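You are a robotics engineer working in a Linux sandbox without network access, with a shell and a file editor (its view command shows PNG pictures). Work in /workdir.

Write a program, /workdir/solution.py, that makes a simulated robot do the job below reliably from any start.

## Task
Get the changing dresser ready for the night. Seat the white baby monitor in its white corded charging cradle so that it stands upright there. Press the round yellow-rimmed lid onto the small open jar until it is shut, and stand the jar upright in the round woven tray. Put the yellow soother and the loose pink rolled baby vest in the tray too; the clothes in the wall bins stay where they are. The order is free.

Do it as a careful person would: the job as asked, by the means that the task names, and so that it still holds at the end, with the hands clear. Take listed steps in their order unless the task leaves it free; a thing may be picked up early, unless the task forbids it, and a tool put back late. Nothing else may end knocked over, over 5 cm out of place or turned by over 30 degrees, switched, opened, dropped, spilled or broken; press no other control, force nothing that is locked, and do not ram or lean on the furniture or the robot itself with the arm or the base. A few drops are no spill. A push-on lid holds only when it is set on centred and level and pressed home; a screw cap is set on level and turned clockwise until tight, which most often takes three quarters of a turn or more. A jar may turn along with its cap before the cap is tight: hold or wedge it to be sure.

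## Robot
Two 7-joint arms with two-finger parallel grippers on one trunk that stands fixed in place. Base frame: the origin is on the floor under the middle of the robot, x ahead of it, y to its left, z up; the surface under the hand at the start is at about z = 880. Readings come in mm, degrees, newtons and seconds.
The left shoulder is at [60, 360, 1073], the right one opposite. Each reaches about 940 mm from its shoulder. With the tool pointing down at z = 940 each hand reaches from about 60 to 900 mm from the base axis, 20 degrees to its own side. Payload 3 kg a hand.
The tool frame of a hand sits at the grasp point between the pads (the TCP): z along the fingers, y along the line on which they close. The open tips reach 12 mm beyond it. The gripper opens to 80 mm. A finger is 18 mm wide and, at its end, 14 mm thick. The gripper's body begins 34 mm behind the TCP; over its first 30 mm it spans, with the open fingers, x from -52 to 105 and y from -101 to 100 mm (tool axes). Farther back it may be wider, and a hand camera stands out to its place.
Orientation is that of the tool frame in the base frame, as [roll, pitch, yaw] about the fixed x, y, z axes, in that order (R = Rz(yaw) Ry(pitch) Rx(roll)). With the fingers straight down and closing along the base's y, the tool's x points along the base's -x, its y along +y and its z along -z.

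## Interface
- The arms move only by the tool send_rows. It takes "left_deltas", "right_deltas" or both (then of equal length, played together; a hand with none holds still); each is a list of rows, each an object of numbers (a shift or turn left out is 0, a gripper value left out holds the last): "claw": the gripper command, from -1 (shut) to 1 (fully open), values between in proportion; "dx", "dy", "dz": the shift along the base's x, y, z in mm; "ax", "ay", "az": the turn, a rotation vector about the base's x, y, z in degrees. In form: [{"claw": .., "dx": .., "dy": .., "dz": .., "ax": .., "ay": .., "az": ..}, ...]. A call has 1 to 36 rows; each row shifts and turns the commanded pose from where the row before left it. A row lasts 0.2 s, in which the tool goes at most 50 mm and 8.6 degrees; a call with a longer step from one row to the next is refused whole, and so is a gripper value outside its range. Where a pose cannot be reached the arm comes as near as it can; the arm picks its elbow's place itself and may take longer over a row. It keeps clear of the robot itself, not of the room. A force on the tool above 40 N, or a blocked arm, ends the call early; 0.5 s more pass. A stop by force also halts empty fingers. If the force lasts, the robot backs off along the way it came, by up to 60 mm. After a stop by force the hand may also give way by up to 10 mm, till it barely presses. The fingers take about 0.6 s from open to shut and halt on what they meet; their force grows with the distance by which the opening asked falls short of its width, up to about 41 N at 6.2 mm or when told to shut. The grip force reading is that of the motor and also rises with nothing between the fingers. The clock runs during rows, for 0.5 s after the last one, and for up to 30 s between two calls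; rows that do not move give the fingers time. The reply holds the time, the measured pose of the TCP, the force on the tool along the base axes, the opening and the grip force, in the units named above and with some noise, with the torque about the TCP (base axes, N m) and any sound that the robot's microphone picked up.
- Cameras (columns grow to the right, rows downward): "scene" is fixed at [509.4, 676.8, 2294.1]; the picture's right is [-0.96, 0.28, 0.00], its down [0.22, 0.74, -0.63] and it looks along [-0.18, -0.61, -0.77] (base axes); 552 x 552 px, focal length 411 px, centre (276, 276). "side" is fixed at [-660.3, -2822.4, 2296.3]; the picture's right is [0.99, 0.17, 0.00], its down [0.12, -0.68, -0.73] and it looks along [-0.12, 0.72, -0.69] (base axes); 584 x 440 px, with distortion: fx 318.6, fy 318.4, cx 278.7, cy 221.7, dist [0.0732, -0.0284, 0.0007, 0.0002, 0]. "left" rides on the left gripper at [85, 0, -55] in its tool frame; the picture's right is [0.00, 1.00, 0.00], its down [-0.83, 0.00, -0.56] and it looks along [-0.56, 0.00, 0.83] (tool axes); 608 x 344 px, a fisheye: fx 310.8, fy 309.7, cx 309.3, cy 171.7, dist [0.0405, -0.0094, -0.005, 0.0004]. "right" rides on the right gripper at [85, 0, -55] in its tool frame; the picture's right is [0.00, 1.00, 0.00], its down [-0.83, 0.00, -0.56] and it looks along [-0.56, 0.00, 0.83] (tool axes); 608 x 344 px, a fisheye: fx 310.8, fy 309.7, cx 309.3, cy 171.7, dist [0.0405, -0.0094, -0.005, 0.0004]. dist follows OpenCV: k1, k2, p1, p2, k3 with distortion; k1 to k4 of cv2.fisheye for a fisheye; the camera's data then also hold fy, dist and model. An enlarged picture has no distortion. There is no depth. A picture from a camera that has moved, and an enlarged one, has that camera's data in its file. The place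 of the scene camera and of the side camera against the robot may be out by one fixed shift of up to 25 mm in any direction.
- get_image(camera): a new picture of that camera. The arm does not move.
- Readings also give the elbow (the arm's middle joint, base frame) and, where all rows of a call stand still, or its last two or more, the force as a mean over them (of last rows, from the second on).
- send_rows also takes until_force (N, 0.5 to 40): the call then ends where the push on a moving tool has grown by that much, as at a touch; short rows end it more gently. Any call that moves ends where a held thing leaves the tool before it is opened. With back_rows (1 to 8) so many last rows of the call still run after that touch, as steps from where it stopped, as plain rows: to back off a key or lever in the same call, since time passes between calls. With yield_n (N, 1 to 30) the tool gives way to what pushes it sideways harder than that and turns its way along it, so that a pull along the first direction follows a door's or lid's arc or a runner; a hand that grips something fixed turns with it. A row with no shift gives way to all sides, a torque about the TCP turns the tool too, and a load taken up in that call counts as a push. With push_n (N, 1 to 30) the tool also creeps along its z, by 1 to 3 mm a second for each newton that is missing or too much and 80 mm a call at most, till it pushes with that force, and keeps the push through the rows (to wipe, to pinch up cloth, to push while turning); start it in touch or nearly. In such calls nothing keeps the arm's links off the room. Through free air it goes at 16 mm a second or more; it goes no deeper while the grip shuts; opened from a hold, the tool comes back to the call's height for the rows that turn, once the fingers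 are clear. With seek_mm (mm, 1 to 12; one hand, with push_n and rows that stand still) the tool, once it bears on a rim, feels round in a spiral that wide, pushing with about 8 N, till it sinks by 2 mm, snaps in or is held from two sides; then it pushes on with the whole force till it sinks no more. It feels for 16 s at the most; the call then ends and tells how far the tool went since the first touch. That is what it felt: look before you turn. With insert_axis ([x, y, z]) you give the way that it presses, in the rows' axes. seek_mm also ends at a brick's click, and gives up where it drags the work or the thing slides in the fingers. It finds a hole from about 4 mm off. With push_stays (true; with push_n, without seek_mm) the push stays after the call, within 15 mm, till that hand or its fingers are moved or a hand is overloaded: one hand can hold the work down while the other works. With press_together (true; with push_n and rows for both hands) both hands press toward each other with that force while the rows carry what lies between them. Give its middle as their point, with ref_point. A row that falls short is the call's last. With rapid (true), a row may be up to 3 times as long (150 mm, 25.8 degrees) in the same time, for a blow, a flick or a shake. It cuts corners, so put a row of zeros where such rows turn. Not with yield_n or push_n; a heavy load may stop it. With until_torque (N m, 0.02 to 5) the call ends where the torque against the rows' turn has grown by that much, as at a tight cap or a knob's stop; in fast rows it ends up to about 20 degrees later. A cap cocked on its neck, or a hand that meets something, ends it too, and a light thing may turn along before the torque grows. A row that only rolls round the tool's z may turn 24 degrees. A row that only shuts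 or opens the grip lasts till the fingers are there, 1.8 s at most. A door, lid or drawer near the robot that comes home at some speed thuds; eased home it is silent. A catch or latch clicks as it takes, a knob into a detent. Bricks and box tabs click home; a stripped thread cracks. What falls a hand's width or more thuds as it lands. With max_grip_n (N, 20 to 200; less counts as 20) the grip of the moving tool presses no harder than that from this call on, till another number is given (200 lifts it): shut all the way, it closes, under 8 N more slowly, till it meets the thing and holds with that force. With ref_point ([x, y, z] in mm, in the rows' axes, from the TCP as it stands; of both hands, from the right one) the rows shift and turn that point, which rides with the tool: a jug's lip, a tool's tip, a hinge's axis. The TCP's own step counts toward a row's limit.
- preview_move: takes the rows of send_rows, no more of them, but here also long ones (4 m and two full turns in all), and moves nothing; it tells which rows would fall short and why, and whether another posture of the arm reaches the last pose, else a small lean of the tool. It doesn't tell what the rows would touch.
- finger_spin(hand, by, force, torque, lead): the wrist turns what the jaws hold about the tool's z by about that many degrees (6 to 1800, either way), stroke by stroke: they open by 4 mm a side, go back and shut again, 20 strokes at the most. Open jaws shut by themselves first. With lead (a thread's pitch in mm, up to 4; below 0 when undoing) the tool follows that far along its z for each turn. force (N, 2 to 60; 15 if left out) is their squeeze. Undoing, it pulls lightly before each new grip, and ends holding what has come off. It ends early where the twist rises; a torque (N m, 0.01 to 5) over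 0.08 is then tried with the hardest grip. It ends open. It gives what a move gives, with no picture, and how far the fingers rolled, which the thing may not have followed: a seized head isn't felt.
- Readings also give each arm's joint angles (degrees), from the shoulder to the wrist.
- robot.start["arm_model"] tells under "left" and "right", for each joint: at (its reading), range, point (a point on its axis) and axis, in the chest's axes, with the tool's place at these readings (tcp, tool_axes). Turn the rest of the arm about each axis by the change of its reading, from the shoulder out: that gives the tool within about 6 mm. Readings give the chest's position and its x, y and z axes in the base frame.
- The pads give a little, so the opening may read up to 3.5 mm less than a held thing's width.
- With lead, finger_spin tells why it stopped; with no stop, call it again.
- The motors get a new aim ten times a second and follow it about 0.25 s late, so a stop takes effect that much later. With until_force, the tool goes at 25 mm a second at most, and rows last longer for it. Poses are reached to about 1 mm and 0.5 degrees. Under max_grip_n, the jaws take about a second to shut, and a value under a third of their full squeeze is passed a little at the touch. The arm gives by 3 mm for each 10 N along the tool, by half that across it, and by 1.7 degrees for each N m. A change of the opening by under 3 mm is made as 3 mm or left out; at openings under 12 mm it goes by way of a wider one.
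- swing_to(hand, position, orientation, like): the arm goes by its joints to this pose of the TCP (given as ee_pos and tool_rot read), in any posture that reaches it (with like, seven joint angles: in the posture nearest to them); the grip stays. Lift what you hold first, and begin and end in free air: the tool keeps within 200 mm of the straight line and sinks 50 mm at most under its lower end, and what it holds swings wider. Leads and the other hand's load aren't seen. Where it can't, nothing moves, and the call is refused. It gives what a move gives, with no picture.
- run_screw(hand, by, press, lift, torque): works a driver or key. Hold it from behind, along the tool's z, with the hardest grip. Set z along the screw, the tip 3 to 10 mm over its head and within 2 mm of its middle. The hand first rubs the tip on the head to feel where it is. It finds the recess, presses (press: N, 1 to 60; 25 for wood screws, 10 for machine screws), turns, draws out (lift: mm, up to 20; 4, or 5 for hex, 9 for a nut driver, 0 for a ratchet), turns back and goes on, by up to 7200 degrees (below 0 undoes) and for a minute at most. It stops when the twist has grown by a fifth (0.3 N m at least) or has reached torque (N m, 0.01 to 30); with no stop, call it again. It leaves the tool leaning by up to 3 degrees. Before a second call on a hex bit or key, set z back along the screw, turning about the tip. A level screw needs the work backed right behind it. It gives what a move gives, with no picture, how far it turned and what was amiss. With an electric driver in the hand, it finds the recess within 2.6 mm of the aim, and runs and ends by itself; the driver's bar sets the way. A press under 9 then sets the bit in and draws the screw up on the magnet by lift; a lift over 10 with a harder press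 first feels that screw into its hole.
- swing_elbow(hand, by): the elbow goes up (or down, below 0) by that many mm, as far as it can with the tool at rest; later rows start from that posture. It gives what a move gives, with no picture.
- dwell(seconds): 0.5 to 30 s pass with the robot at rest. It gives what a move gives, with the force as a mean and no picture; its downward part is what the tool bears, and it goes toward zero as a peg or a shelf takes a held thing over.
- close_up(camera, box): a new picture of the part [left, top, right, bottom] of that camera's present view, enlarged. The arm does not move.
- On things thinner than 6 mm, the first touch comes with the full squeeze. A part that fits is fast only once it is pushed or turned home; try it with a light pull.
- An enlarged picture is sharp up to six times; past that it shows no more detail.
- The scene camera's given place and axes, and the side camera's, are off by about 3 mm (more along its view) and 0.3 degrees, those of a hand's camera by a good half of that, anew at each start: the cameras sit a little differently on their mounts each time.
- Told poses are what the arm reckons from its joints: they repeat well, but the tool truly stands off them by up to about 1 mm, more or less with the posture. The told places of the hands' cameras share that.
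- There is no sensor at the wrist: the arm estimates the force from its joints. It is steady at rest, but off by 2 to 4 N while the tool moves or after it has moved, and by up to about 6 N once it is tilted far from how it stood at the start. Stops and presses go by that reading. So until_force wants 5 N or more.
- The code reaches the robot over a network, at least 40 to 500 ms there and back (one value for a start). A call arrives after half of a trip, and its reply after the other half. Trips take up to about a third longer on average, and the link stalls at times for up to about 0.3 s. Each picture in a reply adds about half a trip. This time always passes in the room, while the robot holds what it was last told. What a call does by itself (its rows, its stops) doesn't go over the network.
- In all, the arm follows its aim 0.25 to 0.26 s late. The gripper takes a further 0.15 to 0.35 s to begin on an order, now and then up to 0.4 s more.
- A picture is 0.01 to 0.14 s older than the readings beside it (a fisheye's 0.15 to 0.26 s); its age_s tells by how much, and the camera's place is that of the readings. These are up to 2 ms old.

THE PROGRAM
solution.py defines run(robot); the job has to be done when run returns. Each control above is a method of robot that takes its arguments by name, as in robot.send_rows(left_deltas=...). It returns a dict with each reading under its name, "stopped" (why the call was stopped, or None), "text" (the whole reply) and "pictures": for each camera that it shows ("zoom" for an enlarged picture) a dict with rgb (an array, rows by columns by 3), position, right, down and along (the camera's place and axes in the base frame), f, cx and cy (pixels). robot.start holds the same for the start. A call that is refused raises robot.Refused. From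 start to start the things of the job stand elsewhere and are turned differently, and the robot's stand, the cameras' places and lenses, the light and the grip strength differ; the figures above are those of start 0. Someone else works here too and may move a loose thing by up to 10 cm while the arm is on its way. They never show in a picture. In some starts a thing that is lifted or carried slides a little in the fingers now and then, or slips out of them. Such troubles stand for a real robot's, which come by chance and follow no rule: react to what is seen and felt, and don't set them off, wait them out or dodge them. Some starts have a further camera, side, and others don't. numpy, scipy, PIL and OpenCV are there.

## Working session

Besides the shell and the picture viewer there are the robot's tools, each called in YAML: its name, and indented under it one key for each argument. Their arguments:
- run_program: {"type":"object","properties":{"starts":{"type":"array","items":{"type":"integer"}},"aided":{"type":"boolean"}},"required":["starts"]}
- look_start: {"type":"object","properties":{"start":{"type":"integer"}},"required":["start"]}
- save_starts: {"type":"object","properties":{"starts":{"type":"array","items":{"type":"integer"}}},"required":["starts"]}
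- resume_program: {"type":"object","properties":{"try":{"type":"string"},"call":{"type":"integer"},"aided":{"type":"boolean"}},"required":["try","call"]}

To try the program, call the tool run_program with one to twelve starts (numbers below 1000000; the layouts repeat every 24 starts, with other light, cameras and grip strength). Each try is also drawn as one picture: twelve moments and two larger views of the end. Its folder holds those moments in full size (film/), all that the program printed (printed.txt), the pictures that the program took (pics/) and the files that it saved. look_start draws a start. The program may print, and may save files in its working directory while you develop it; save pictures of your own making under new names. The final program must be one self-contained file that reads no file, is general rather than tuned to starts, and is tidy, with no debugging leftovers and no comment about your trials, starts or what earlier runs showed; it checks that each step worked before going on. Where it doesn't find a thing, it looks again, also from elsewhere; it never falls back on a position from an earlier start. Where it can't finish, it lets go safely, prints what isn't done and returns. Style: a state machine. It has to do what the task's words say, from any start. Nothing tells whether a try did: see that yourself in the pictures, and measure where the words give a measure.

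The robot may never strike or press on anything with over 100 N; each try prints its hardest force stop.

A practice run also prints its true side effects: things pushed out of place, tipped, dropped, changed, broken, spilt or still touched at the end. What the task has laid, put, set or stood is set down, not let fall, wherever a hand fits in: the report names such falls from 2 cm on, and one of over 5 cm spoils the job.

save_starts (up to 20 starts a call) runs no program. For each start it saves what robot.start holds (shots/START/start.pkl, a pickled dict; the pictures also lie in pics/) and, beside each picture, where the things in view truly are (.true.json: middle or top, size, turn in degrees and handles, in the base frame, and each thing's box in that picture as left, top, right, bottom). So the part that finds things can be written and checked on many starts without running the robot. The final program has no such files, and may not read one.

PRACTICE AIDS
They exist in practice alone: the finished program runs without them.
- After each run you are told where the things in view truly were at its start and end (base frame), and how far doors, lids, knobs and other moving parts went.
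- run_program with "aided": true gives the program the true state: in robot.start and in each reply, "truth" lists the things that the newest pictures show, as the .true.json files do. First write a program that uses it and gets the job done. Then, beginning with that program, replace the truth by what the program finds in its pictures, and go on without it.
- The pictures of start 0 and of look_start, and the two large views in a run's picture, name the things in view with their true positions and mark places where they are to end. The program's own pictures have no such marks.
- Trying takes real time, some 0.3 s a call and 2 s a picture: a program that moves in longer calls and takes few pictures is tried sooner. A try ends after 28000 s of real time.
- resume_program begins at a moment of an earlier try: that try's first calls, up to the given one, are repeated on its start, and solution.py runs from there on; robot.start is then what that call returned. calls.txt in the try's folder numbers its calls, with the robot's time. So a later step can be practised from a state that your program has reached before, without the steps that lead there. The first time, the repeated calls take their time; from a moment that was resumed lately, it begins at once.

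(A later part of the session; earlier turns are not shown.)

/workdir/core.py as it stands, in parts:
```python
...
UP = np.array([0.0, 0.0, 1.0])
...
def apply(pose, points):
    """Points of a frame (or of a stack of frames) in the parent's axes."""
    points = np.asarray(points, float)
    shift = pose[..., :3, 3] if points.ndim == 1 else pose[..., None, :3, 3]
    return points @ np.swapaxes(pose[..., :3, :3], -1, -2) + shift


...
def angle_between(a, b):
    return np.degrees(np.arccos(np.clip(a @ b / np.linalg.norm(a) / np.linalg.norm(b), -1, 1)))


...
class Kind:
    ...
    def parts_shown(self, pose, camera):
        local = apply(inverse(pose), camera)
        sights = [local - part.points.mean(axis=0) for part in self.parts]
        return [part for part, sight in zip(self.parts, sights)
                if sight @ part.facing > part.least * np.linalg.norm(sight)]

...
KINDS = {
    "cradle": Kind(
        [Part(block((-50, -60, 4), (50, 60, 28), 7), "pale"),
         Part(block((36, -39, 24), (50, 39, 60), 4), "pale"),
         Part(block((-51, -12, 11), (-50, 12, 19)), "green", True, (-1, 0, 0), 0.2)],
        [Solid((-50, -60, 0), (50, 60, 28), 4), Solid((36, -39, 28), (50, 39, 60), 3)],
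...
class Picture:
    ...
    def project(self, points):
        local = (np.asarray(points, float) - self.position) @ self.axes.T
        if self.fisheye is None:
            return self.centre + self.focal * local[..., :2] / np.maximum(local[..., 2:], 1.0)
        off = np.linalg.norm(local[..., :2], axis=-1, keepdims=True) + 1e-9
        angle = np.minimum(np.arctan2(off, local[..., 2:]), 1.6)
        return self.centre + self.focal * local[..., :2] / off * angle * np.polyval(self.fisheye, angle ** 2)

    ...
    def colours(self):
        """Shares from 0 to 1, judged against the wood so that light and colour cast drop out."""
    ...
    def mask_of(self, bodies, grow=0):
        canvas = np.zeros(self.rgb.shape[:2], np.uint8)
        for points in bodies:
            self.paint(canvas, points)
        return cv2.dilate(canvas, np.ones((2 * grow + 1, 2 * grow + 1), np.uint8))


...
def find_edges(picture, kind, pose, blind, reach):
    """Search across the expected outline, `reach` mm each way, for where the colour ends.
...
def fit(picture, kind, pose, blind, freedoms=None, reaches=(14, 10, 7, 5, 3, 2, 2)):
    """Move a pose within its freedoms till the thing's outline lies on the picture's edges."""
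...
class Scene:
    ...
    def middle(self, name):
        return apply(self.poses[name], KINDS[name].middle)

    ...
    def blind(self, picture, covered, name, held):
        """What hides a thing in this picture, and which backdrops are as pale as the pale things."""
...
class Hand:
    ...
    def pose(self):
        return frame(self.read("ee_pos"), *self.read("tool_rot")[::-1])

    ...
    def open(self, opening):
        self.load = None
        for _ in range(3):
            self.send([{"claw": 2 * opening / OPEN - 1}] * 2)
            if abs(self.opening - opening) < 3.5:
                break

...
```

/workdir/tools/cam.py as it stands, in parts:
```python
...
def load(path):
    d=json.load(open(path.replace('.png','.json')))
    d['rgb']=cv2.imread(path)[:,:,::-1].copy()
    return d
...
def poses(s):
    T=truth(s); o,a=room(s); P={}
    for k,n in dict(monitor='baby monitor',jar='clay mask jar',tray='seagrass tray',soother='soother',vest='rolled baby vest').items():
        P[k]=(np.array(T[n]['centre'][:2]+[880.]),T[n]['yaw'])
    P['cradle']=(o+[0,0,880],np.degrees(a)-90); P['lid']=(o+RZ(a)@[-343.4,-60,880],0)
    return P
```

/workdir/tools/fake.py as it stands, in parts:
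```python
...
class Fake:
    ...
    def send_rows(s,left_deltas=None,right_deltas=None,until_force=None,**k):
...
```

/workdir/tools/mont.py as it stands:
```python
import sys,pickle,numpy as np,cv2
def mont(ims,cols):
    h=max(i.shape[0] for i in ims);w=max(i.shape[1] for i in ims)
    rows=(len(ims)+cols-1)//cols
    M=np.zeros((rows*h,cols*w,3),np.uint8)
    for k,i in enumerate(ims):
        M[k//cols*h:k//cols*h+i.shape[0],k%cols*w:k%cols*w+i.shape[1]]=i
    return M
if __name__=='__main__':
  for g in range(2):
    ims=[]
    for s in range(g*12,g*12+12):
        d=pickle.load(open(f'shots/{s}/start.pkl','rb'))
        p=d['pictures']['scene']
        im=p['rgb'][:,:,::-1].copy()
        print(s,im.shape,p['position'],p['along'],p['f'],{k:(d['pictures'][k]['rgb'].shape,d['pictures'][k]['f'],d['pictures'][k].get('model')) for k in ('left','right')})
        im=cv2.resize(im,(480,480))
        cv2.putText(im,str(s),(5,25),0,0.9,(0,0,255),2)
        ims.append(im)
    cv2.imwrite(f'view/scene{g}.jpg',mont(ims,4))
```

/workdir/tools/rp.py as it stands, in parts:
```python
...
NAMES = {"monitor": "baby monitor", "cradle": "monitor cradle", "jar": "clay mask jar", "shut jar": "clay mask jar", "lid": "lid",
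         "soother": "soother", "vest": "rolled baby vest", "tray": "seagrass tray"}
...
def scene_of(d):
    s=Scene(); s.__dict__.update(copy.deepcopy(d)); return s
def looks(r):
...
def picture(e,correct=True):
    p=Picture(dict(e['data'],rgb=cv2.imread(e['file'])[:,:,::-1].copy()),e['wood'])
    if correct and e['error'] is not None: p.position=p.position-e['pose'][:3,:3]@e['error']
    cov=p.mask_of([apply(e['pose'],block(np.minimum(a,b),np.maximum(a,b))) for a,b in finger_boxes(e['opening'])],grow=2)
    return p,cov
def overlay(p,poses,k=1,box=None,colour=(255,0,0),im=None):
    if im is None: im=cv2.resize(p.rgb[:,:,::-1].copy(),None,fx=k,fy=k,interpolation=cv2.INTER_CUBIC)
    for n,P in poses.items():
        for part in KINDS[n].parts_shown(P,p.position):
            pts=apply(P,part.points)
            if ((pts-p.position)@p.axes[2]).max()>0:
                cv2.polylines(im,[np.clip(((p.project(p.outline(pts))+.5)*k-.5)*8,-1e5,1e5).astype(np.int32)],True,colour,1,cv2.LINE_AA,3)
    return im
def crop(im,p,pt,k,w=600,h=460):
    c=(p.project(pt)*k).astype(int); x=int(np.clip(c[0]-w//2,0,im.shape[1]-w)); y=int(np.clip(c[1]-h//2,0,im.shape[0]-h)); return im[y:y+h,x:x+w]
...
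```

View /workdir/view/a.jpg

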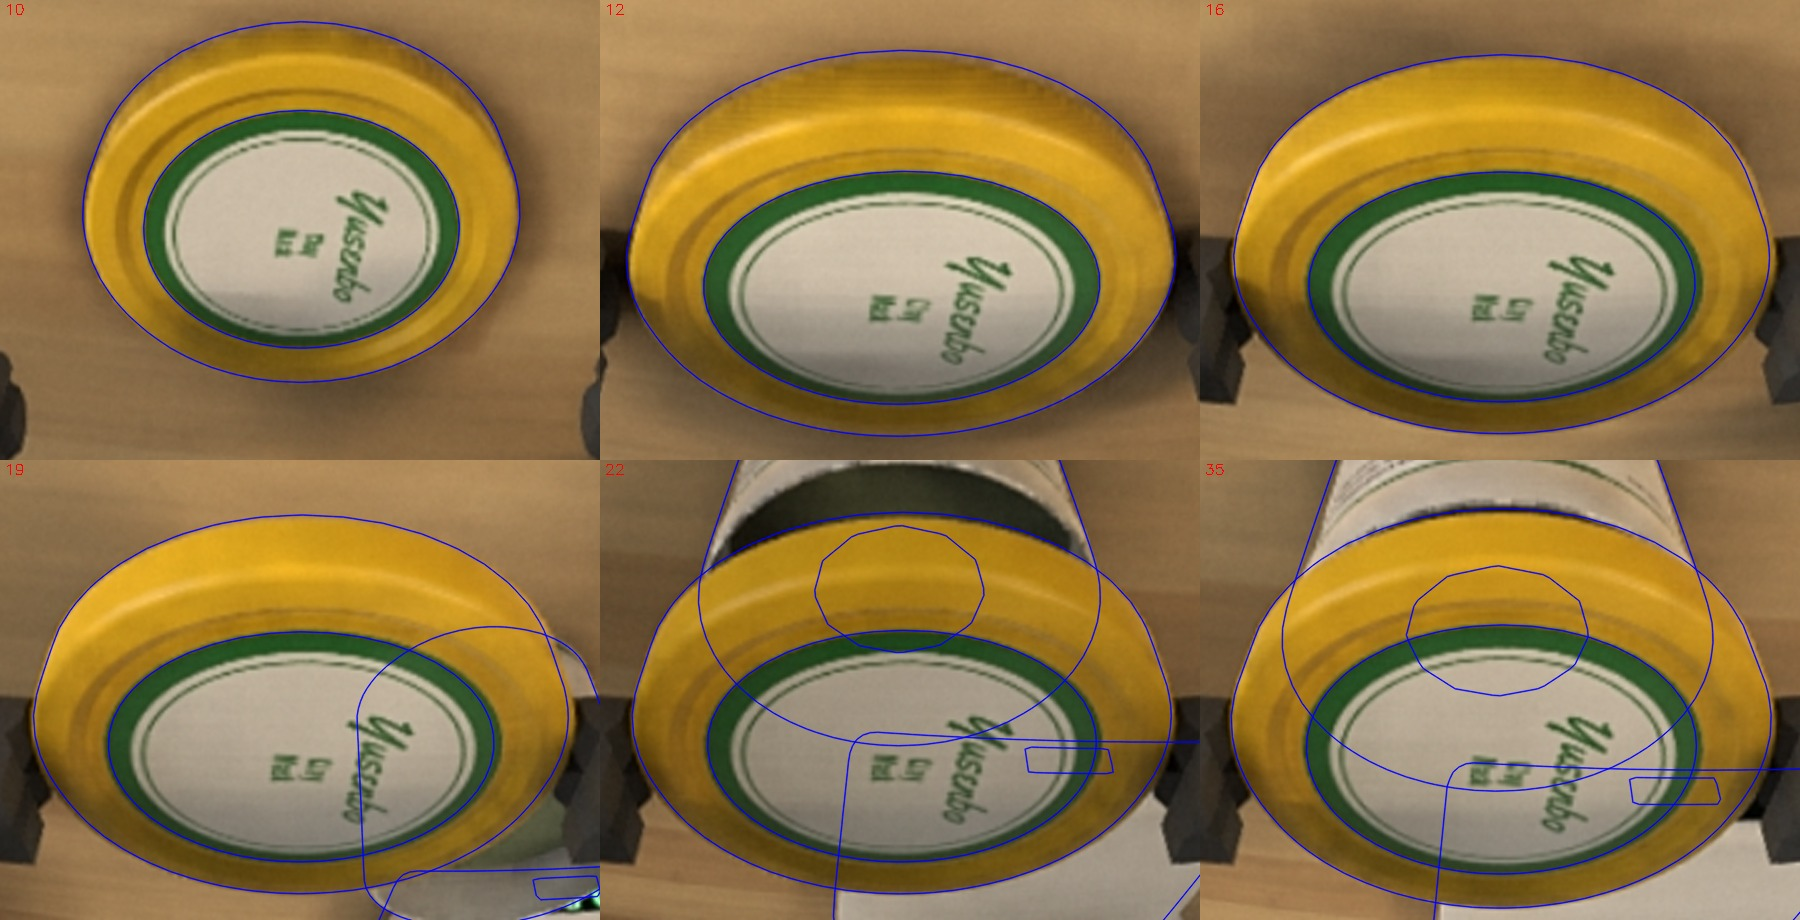

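```bash
cd /workdir && timeout 100 python tools/rp.py 5 102 104 106 110 113 116 121 124 155
```

```text
(no output)
```

View /workdir/view/a.jpg

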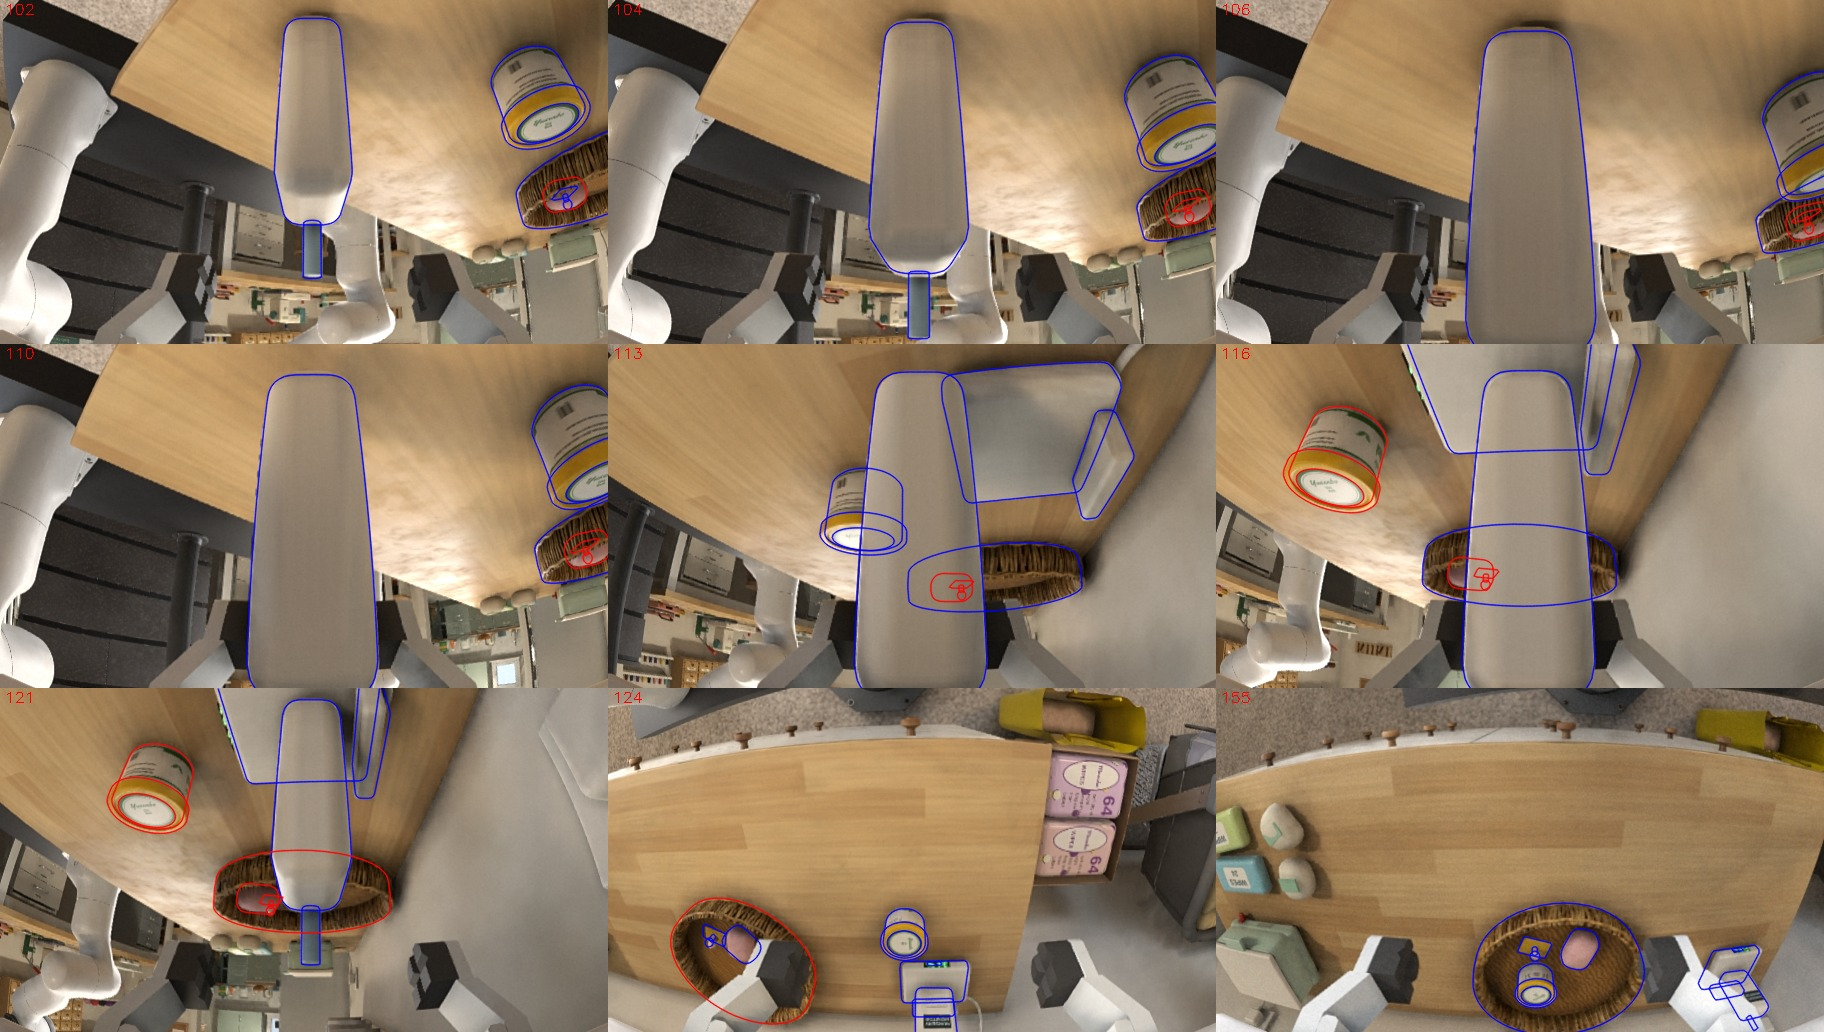

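```bash
cd /workdir && cat > solution.py <<'E'
def run(robot):
    def show(r):
        print(r["t"], r["left_ee_pos"], r["left_tool_rot"], r["left_force"], r["left_gripper_width"], r["stopped"]); print("   ", [l for l in r["text"].splitlines() if not l.startswith(("left_", "right_", "chest", "t:"))])
    show(robot.start)
    show(robot.send_rows(left_deltas=[{"dz": -1.5}] * 8, until_force=6))
    show(robot.send_rows(left_deltas=[{"dz": 0}] * 5, push_n=30, seek_mm=5))
    robot.get_image(camera="left")
    show(robot.send_rows(left_deltas=[{"claw": 1}] * 3))
    show(robot.send_rows(left_deltas=[{"dz": 15}] * 4))
    robot.get_image(camera="left")
E
```

```text
(no output)
```

resume_program:
  try: "005_start2"
  call: 28
  aided: true

```text
start 2: the program ran to its end; ended at 50 s after 6 calls; force stops 0; side effects: none; picture: runs/006_start2/film.png
truly, at the start (base frame, mm): baby monitor middle [454.0, 183.0, 951.0], turned -137.0 degrees; monitor cradle seat top [703.0, 94.0, 908.0], turned -96.0 degrees; shaver charger middle [-1889.0, -2192.0, 875.0], turned 84.0 degrees; clay mask jar middle [567.0, 52.0, 905.0], turned 76.0 degrees; seagrass tray middle [641.0, -276.0, 904.0], turned 69.0 degrees; soother middle [360.0, -124.0, 895.0], turned -177.0 degrees; rolled baby vest middle [329.0, -323.0, 902.0], turned -175.0 degrees; monitor cradle middle [703.0, 94.0, 910.0], turned -96.0 degrees; lid middle [356.0, 70.0, 885.0], turned -6.0 degrees; monitor cradle plug middle [830.0, 171.0, 1000.0], turned -96.0 degrees; week rack thursday bin middle [697.0, -398.0, 1194.0], turned to -0.0 degrees (shut 0.0, open 48.0); monitor cradle cord middle [791.0, 151.0, 904.0]; week rack friday bin middle [684.0, -529.0, 1194.0], turned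 to -0.0 degrees (shut 0.0, open 48.0); teddy bear middle [734.0, 81.0, 1503.0], turned -96.0 degrees; tissue box middle [693.0, -317.0, 1464.0], turned -96.0 degrees
truly, at the end (base frame, mm): baby monitor middle [454.0, 183.0, 951.0], turned -137.0 degrees; monitor cradle seat top [703.0, 94.0, 908.0], turned -96.0 degrees; shaver charger middle [-1889.0, -2192.0, 875.0], turned 84.0 degrees; clay mask jar middle [565.0, 55.0, 905.0], turned 82.0 degrees; seagrass tray middle [641.0, -276.0, 904.0], turned 69.0 degrees; soother middle [360.0, -124.0, 895.0], turned -177.0 degrees; rolled baby vest middle [329.0, -323.0, 902.0], turned -175.0 degrees; lid middle [565.0, 55.0, 928.0], turned -6.0 degrees; monitor cradle middle [703.0, 94.0, 910.0], turned -96.0 degrees; monitor cradle cord middle [791.0, 151.0, 904.0]; monitor cradle plug middle [830.0, 171.0, 1000.0], turned -96.0 degrees; week rack tuesday bin middle [724.0, -135.0, 1194.0], turned to -0.0 degrees (shut 0.0, open 48.0); changing dresser nappy drawer middle [445.0, -80.0, 668.0], slid to 0.0 (shut 0.0, open 340.0); rolled used nappy middle [300.0, -689.0, 905.0], turned 24.0 degrees; week rack wednesday bin middle [711.0, -267.0, 1194.0], turned to -0.0 degrees (shut 0.0, open 48.0); rolled used nappy middle [390.0, -698.0, 905.0], turned -6.0 degrees
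truly, parts that move: week rack thursday bin turns from 0 (shut) to 48 (open) degrees: -0 at the start, -0 to -0 on the way, -0 at the end; week rack friday bin turns from 0 (shut) to 48 (open) degrees: -0 at the start, -0 to -0 on the way, -0 at the end; changing dresser nappy drawer slides from 0 (shut) to 340 (open) mm: 0 at the start, 0 to 0 on the way, 0 at the end; week rack tuesday bin turns from 0 (shut) to 48 (open) degrees: -0 at the start, -0 to -0 on the way, -0 at the end; week rack wednesday bin turns from 0 (shut) to 48 (open) degrees: -0 at the start, -0 to -0 on the way, -0 at the end
33.9 [564.6, 51.2, 946.8] [180.0, -0.7, 179.8] [-0.6, -1.2, 0.3] 70.7 None
    ["left joints allow a turn about the tool's z of: [270.0, -90.0]"]
35.9 [565.0, 51.4, 942.4] [179.9, -0.4, 179.8] [-2.3, -1.5, -0.2] 70.7 stopped in row 6 (left hand): the force on the tool changed by as much as was asked; the commanded pose now lies on the row's line, as far along as the tool got
    ["left joints allow a turn about the tool's z of: [270.0, -90.0]", "stopped in row 6 (left hand): the force on the tool changed by as much as was asked; the commanded pose now lies on the row's line, as far along as the tool got"]
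45.9 [565.1, 55.0, 936.4] [179.8, -1.5, -179.6] [-1.4, -0.5, 1.2] 70.6 stopped in row 5 (left hand): it sank and bears again, or is held from two sides; the commanded pose is now the measured one
    ["left joints allow a turn about the tool's z of: [270.0, -90.0]", 'the left tool went since the first touch: [-0.5, 3.7, -5.9]', 'heard: snap', 'stopped in row 5 (left hand): it sank and bears again, or is held from two sides; the commanded pose is now the measured one']
47.9 [565.1, 55.0, 936.4] [179.8, -1.5, -179.6] [-0.8, -1.1, -0.8] 79.9 None
    ["left joints allow a turn about the tool's z of: [270.0, -90.0]"]
49.3 [565.5, 54.9, 996.6] [179.8, -1.5, -179.7] [-1.4, -0.4, -1.7] 79.9 None
    ["left joints allow a turn about the tool's z of: [270.0, -90.0]"]
```

```bash
cd /workdir && cat > tools/t1.py <<'E'
from rp import *
np.set_printoptions(precision=2,suppress=True)
for e in looks(5):
    p,cov=picture(e); p.colours
    sc=scene_of(e['after']); out=''
    sm=cv2.GaussianBlur(p.rgb.astype(np.float32),(0,0),.8)+4; ch=np.log(sm[...,[0,2]]/sm[...,[1]])
    for n in('monitor','shut jar','jar'):
        if n in sc.poses:
            m=(p.mask_of([apply(sc.poses[n],KINDS[n].parts[0].points)])>0)&(cov==0)
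            if m.sum()>200: out+=f' {n} {np.median(ch[m],axis=0)} {np.median(sm[m][:,1]):.0f}'
    print(e['n'],e['side'][0],p.wood,f'{np.median(sm[...,1]):.0f}',out)
E
cd tools && timeout 200 python t1.py | head -60
```

```text
0 l [ 0.23 -0.39] 131  jar [ 0.02 -0.28] 111
0 r [ 0.22 -0.38] 108  jar [ 0.06 -0.11] 112
5 l [ 0.23 -0.4 ] 131  monitor [ 0.09 -0.13] 177 jar [ 0.07 -0.21] 116
8 l [ 0.23 -0.4 ] 131  jar [ 0.07 -0.18] 114
10 l [ 0.23 -0.4 ] 127 
12 l [ 0.23 -0.4 ] 141 
16 l [ 0.23 -0.41] 133 
19 l [ 0.22 -0.39] 142  monitor [ 0.12 -0.17] 132 jar [ 0.07 -0.33] 117
22 l [ 0.23 -0.4 ] 115  monitor [ 0.12 -0.17] 120 jar [ 0.1  -0.35] 134
27 l [ 0.23 -0.4 ] 124  monitor [ 0.12 -0.17] 121 jar [ 0.1  -0.25] 147
35 l [ 0.23 -0.39] 133  monitor [ 0.12 -0.17] 130 jar [ 0.1  -0.24] 157
42 l [ 0.23 -0.39] 132  monitor [ 0.12 -0.16] 154 shut jar [ 0.08 -0.4 ] 158
45 l [ 0.23 -0.4 ] 146  monitor [ 0.08 -0.12] 192 shut jar [ 0.1 -0.3] 158
48 l [ 0.23 -0.39] 131 
50 l [ 0.23 -0.38] 133 
52 l [ 0.23 -0.37] 94 
56 l [ 0.22 -0.37] 128 
59 l [ 0.21 -0.37] 140 
62 l [ 0.22 -0.38] 76 
67 l [ 0.23 -0.4 ] 84 
70 l [ 0.22 -0.4 ] 143  monitor [ 0.09 -0.13] 187 shut jar [ 0.11 -0.29] 152
75 r [ 0.22 -0.37] 114  monitor [ 0.11 -0.16] 99
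77 r [ 0.22 -0.37] 120 
79 r [ 0.23 -0.38] 112 
83 r [ 0.23 -0.37] 114 
86 r [ 0.21 -0.36] 119  monitor [ 0.09 -0.11] 134 shut jar [ 0.06 -0.07] 171
89 r [ 0.2  -0.35] 58 
94 r [ 0.2  -0.35] 70 
97 r [ 0.21 -0.38] 117  monitor [ 0.06 -0.08] 164 shut jar [ 0.06 -0.17] 132
102 l [ 0.21 -0.37] 134  monitor [ 0.12 -0.16] 143 shut jar [ 0.12 -0.21] 116
104 l [ 0.21 -0.38] 130  monitor [ 0.12 -0.16] 128 shut jar [ 0.12 -0.19] 109
106 l [ 0.22 -0.38] 122  monitor [ 0.12 -0.16] 117 shut jar [ 0.13 -0.19] 98
110 l [ 0.21 -0.38] 131  monitor [ 0.12 -0.15] 128 shut jar [ 0.13 -0.2 ] 108
113 l [ 0.22 -0.38] 134  monitor [ 0.11 -0.15] 136 shut jar [ 0.1  -0.14] 153
116 l [ 0.23 -0.39] 145  monitor [ 0.09 -0.13] 150 shut jar [ 0.12 -0.23] 125
121 l [ 0.23 -0.39] 131  monitor [ 0.09 -0.13] 147 shut jar [ 0.12 -0.23] 124
124 l [ 0.23 -0.4 ] 138  monitor [ 0.06 -0.09] 167 shut jar [ 0.1  -0.27] 150
129 r [ 0.22 -0.38] 120  shut jar [ 0.06 -0.17] 133
132 r [ 0.21 -0.36] 112  monitor [ 0.06 -0.08] 149 shut jar [ 0.06 -0.16] 138
134 r [ 0.2  -0.36] 117  monitor [ 0.06 -0.09] 137 shut jar [ 0.06 -0.12] 137
136 r [ 0.2  -0.35] 110  shut jar [ 0.06 -0.08] 132
141 r [ 0.21 -0.36] 115  monitor [ 0.25 -1.38] 139 shut jar [ 0.05 -0.07] 145
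144 r [ 0.21 -0.36] 84  shut jar [ 0.06 -0.07] 160
147 r [ 0.21 -0.36] 69  shut jar [ 0.08 -0.09] 133
152 r [ 0.21 -0.36] 84  shut jar [ 0.1  -0.19] 126
155 r [ 0.21 -0.38] 125  shut jar [ 0.1  -0.22] 137
```

```bash
cd /workdir && cat > tools/t2.py <<'E'
from rp import *
np.set_printoptions(precision=2,suppress=True)
L={e['n']:e for e in looks(sys.argv[1])}; ims=[]
for a in sys.argv[2:]:
    n,name=a.split(':'); e=L[int(n)]; name=name.replace('_',' ')
    p,cov=picture(e); sc=scene_of(e['after']); sc.lost-={name}
    b=sc.blind(p,cov,name,None); k=KINDS[name]; s=fit(p,k,sc.poses[name],b)
    print(a,np.array(s[1:]),[(q.colour,round(float(p.colours[q.colour][p.mask_of([apply(s.pose,q.points)])>0].mean()),2)) for q in k.parts_shown(s.pose,p.position)])
    pts,nr,off=find_edges(p,k,s.pose,b,2.5*k.rough)
    im=overlay(p,{name:s.pose},2)
    c=cv2.resize((255*p.colours[k.parts[0].colour]*(1-0.5*b.murky)).astype(np.uint8),None,fx=2,fy=2); c=cv2.cvtColor(c,cv2.COLOR_GRAY2BGR)
    for px,nn,o in zip(p.project(pts),nr,off):
        cv2.circle(c,tuple(((px+nn*np.nan_to_num(o))*2).astype(int).tolist()),2,(0,0,255) if np.isnan(o) else (0,255,0),-1)
    ims+=[crop(x,p,sc.middle(name),2,450,450) for x in(im,c)]
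cv2.imwrite('/workdir/view/a.jpg',mont(ims,4))
E
cd tools && timeout 200 python t2.py 5 102:monitor 106:monitor 116:shut_jar 121:shut_jar 155:shut_jar 56:vest
```

```text
102:monitor [0.84 0.7  0.84 0.55] [('pale', 0.87), ('blue', 0.73)]
106:monitor [0.86 0.57 0.51 0.52] [('pale', 0.92)]
116:shut_jar [0.73 0.47 1.   0.3 ] [('pale', 0.62), ('yellow', 0.3), ('label', 0.97)]
121:shut_jar [0.68 0.49 1.   0.26] [('pale', 0.58), ('yellow', 0.25), ('label', 0.97)]
155:shut_jar [0.88 0.68 1.   0.6 ] [('pale', 0.57), ('yellow', 0.58), ('label', 0.85)]
56:vest [0.88 0.52 0.61 0.51] [('pink', 0.76)]
```

View /workdir/view/a.jpg

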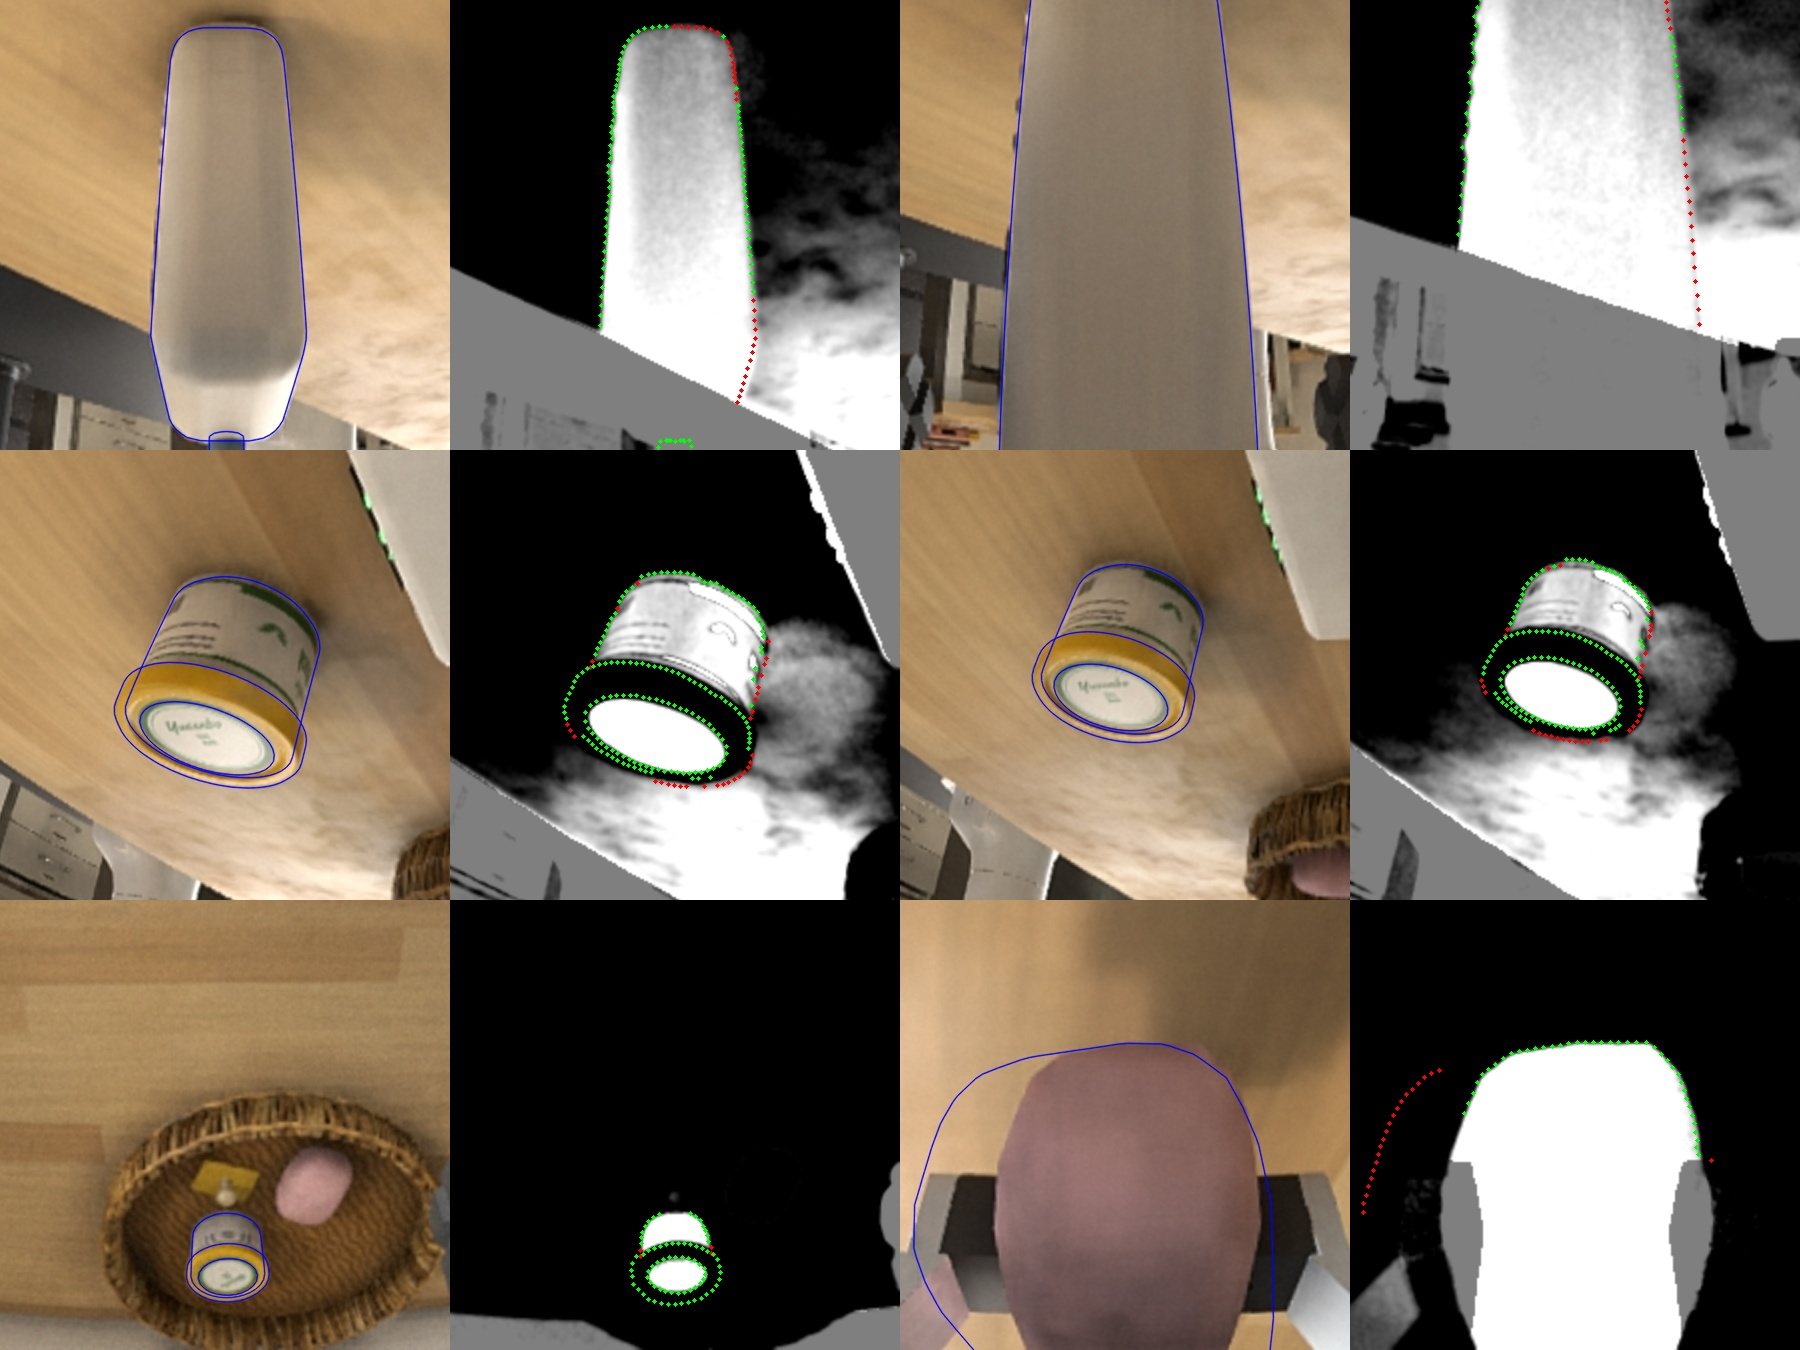

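```bash
cd /workdir && cat > tools/t3.py <<'E'
from rp import *
np.set_printoptions(precision=1,suppress=True)
for r in sys.argv[1:]:
  for e in looks(r):
    if not e['load']: continue
    p,cov=picture(e); sc=scene_of(e['after']); n=e['load'].name; k=KINDS[n]; P=e['pose']@e['load'].pose; x,y,z=e['pose'][:3,:3].T
    out=f"{e['n']} {n:8s}"
    for wy,wz in((1,6),(4,6),(4,1.5)):
        fr=np.array([[*6*x,0,0,0],[*wy*y,0,0,0],[*wz*z,0,0,0],[0,0,0,*5*y]])
        s=fit(p,k,P,sc.blind(p,cov,n,None),fr); c=apply(s.pose,(k.points.min(0)+k.points.max(0))/2)
        t=e['T'].get(NAMES[n])
        if t: out+=f" | s{s.score:.2f} {c-t['centre']} t{angle_between(s.pose[:3,2],UP):.1f}"
    print(out,t and t.get('tilt'))
E
cd tools && timeout 200 python t3.py 5; python - <<'E'
import pickle
L=pickle.load(open('/workdir/runs/005_start2/log.pkl','rb'))
for e in L[6:9]: print([t for t in e['truth'] if t['name']=='lid'], e['reading']['left_ee_pos'])
E
```

```text
16 lid      | s0.89 [ 1.9 -0.5 -1.3] t0.5 | s0.90 [ 1.9 -0.5 -1.3] t0.5 | s0.90 [ 1.4 -0.4 -0.8] t0.2 0
19 lid      | s0.90 [ 1.9  0.1 -1.7] t0.3 | s0.90 [ 1.9  0.1 -1.7] t0.3 | s0.90 [ 1.9  0.1 -1.7] t0.3 1
22 lid      | s0.92 [ 1.2 -0.4 -1.3] t0.3 | s0.92 [ 1.2 -0.4 -1.3] t0.3 | s0.92 [ 1.3 -0.4 -1.4] t0.3 0
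27 lid      | s0.91 [ 0.7  0.4 -1.8] t0.2 | s0.91 [ 0.5  0.5 -1.6] t0.1 | s0.91 [ 0.7  0.5 -1.8] t0.2 0
35 lid      | s0.90 [ 0.9 -0.2 -2. ] t3.5 | s0.90 [ 0.9 -0.2 -2. ] t3.5 | s0.90 [ 1.2 -0.3 -2.2] t3.6 3
56 vest     | s0.47 [ 0.3 -1.6  0.4] t0.0 | s0.48 [-0.2 -1.7  0.4] t0.0 | s0.48 [-0.2 -1.7  0.4] t0.0 0
59 vest     | s0.49 [ 2.  -1.5 -0.4] t0.3 | s0.49 [ 1.6 -2.  -0.5] t0.3 | s0.49 [ 1.5 -1.8 -0.2] t0.3 0
62 vest     | s0.50 [ 1.8 -1.1 -0.7] t0.2 | s0.51 [ 1.5 -1.8 -0.8] t0.2 | s0.50 [ 1.4 -1.7 -0.5] t0.2 0
83 soother  | s0.91 [-0.1  0.4 -0.2] t0.2 | s0.91 [-0.1  0.3 -0.2] t0.2 | s0.91 [-0.1  0.3 -0.3] t0.1 0
86 soother  | s0.88 [-0.3  0.5 -1.1] t0.1 | s0.88 [-0.3  0.6 -1.1] t0.1 | s0.87 [-0.5  0.3 -0.6] t0.5 0
89 soother  | s0.90 [-0.6  0.7 -0.5] t0.5 | s0.90 [-0.5  0.7 -0.5] t0.4 | s0.91 [-0.4  1.  -0.9] t0.2 0
110 monitor  | s0.71 [-1.1 -1.6  0.3] t0.2 | s0.71 [-1.1 -1.6  0.3] t0.2 | s0.71 [-1.3 -1.7 -0.1] t0.3 0
113 monitor  | s0.87 [-0.2 -0.8  0. ] t0.1 | s0.87 [-0.2 -0.6 -0. ] t0.1 | s0.87 [-0.3 -0.7 -0.3] t0.3 0
116 monitor  | s0.94 [-0.2 -0.9 -0.4] t0.4 | s0.95 [-0.2 -0.9 -0.4] t0.4 | s0.95 [-0.2 -0.9 -0.5] t0.4 0
141 shut jar | s0.89 [-0.2  0.2  0.1] t3.3 | s0.91 [ 0.3  0.3 -0.4] t3.8 | s0.87 [-0.7  0.   0.6] t2.8 1
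144 shut jar | s0.93 [ 0.5 -0.3 -0.9] t1.4 | s0.93 [ 0.5 -0.4 -1. ] t1.4 | s0.92 [-0.1 -0.3 -0.3] t0.7 3
147 shut jar | s0.92 [ 0.6 -0.7 -0.6] t0.2 | s0.92 [ 0.6 -0.7 -0.6] t0.2 | s0.92 [ 0.7 -0.7 -0.7] t0.3 4
[{'name': 'lid', 'centre': [355.0, 70.0, 909.0], 'size': [72.0, 72.0, 10.0], 'yaw': -6.0, 'tilt': 0, 'foot_top_z': [905.0, 914.0]}] [355.4, 69.5, 918.3]
[{'name': 'lid', 'centre': [492.0, 6.0, 950.0], 'size': [72.0, 72.0, 10.0], 'yaw': -6.0, 'tilt': 1, 'foot_top_z': [945.0, 956.0]}] [492.7, 6.4, 958.9]
[{'name': 'lid', 'centre': [564.0, 52.0, 955.0], 'size': [72.0, 72.0, 10.0], 'yaw': -6.0, 'tilt': 0, 'foot_top_z': [951.0, 960.0]}] [564.3, 51.9, 964.1]
```

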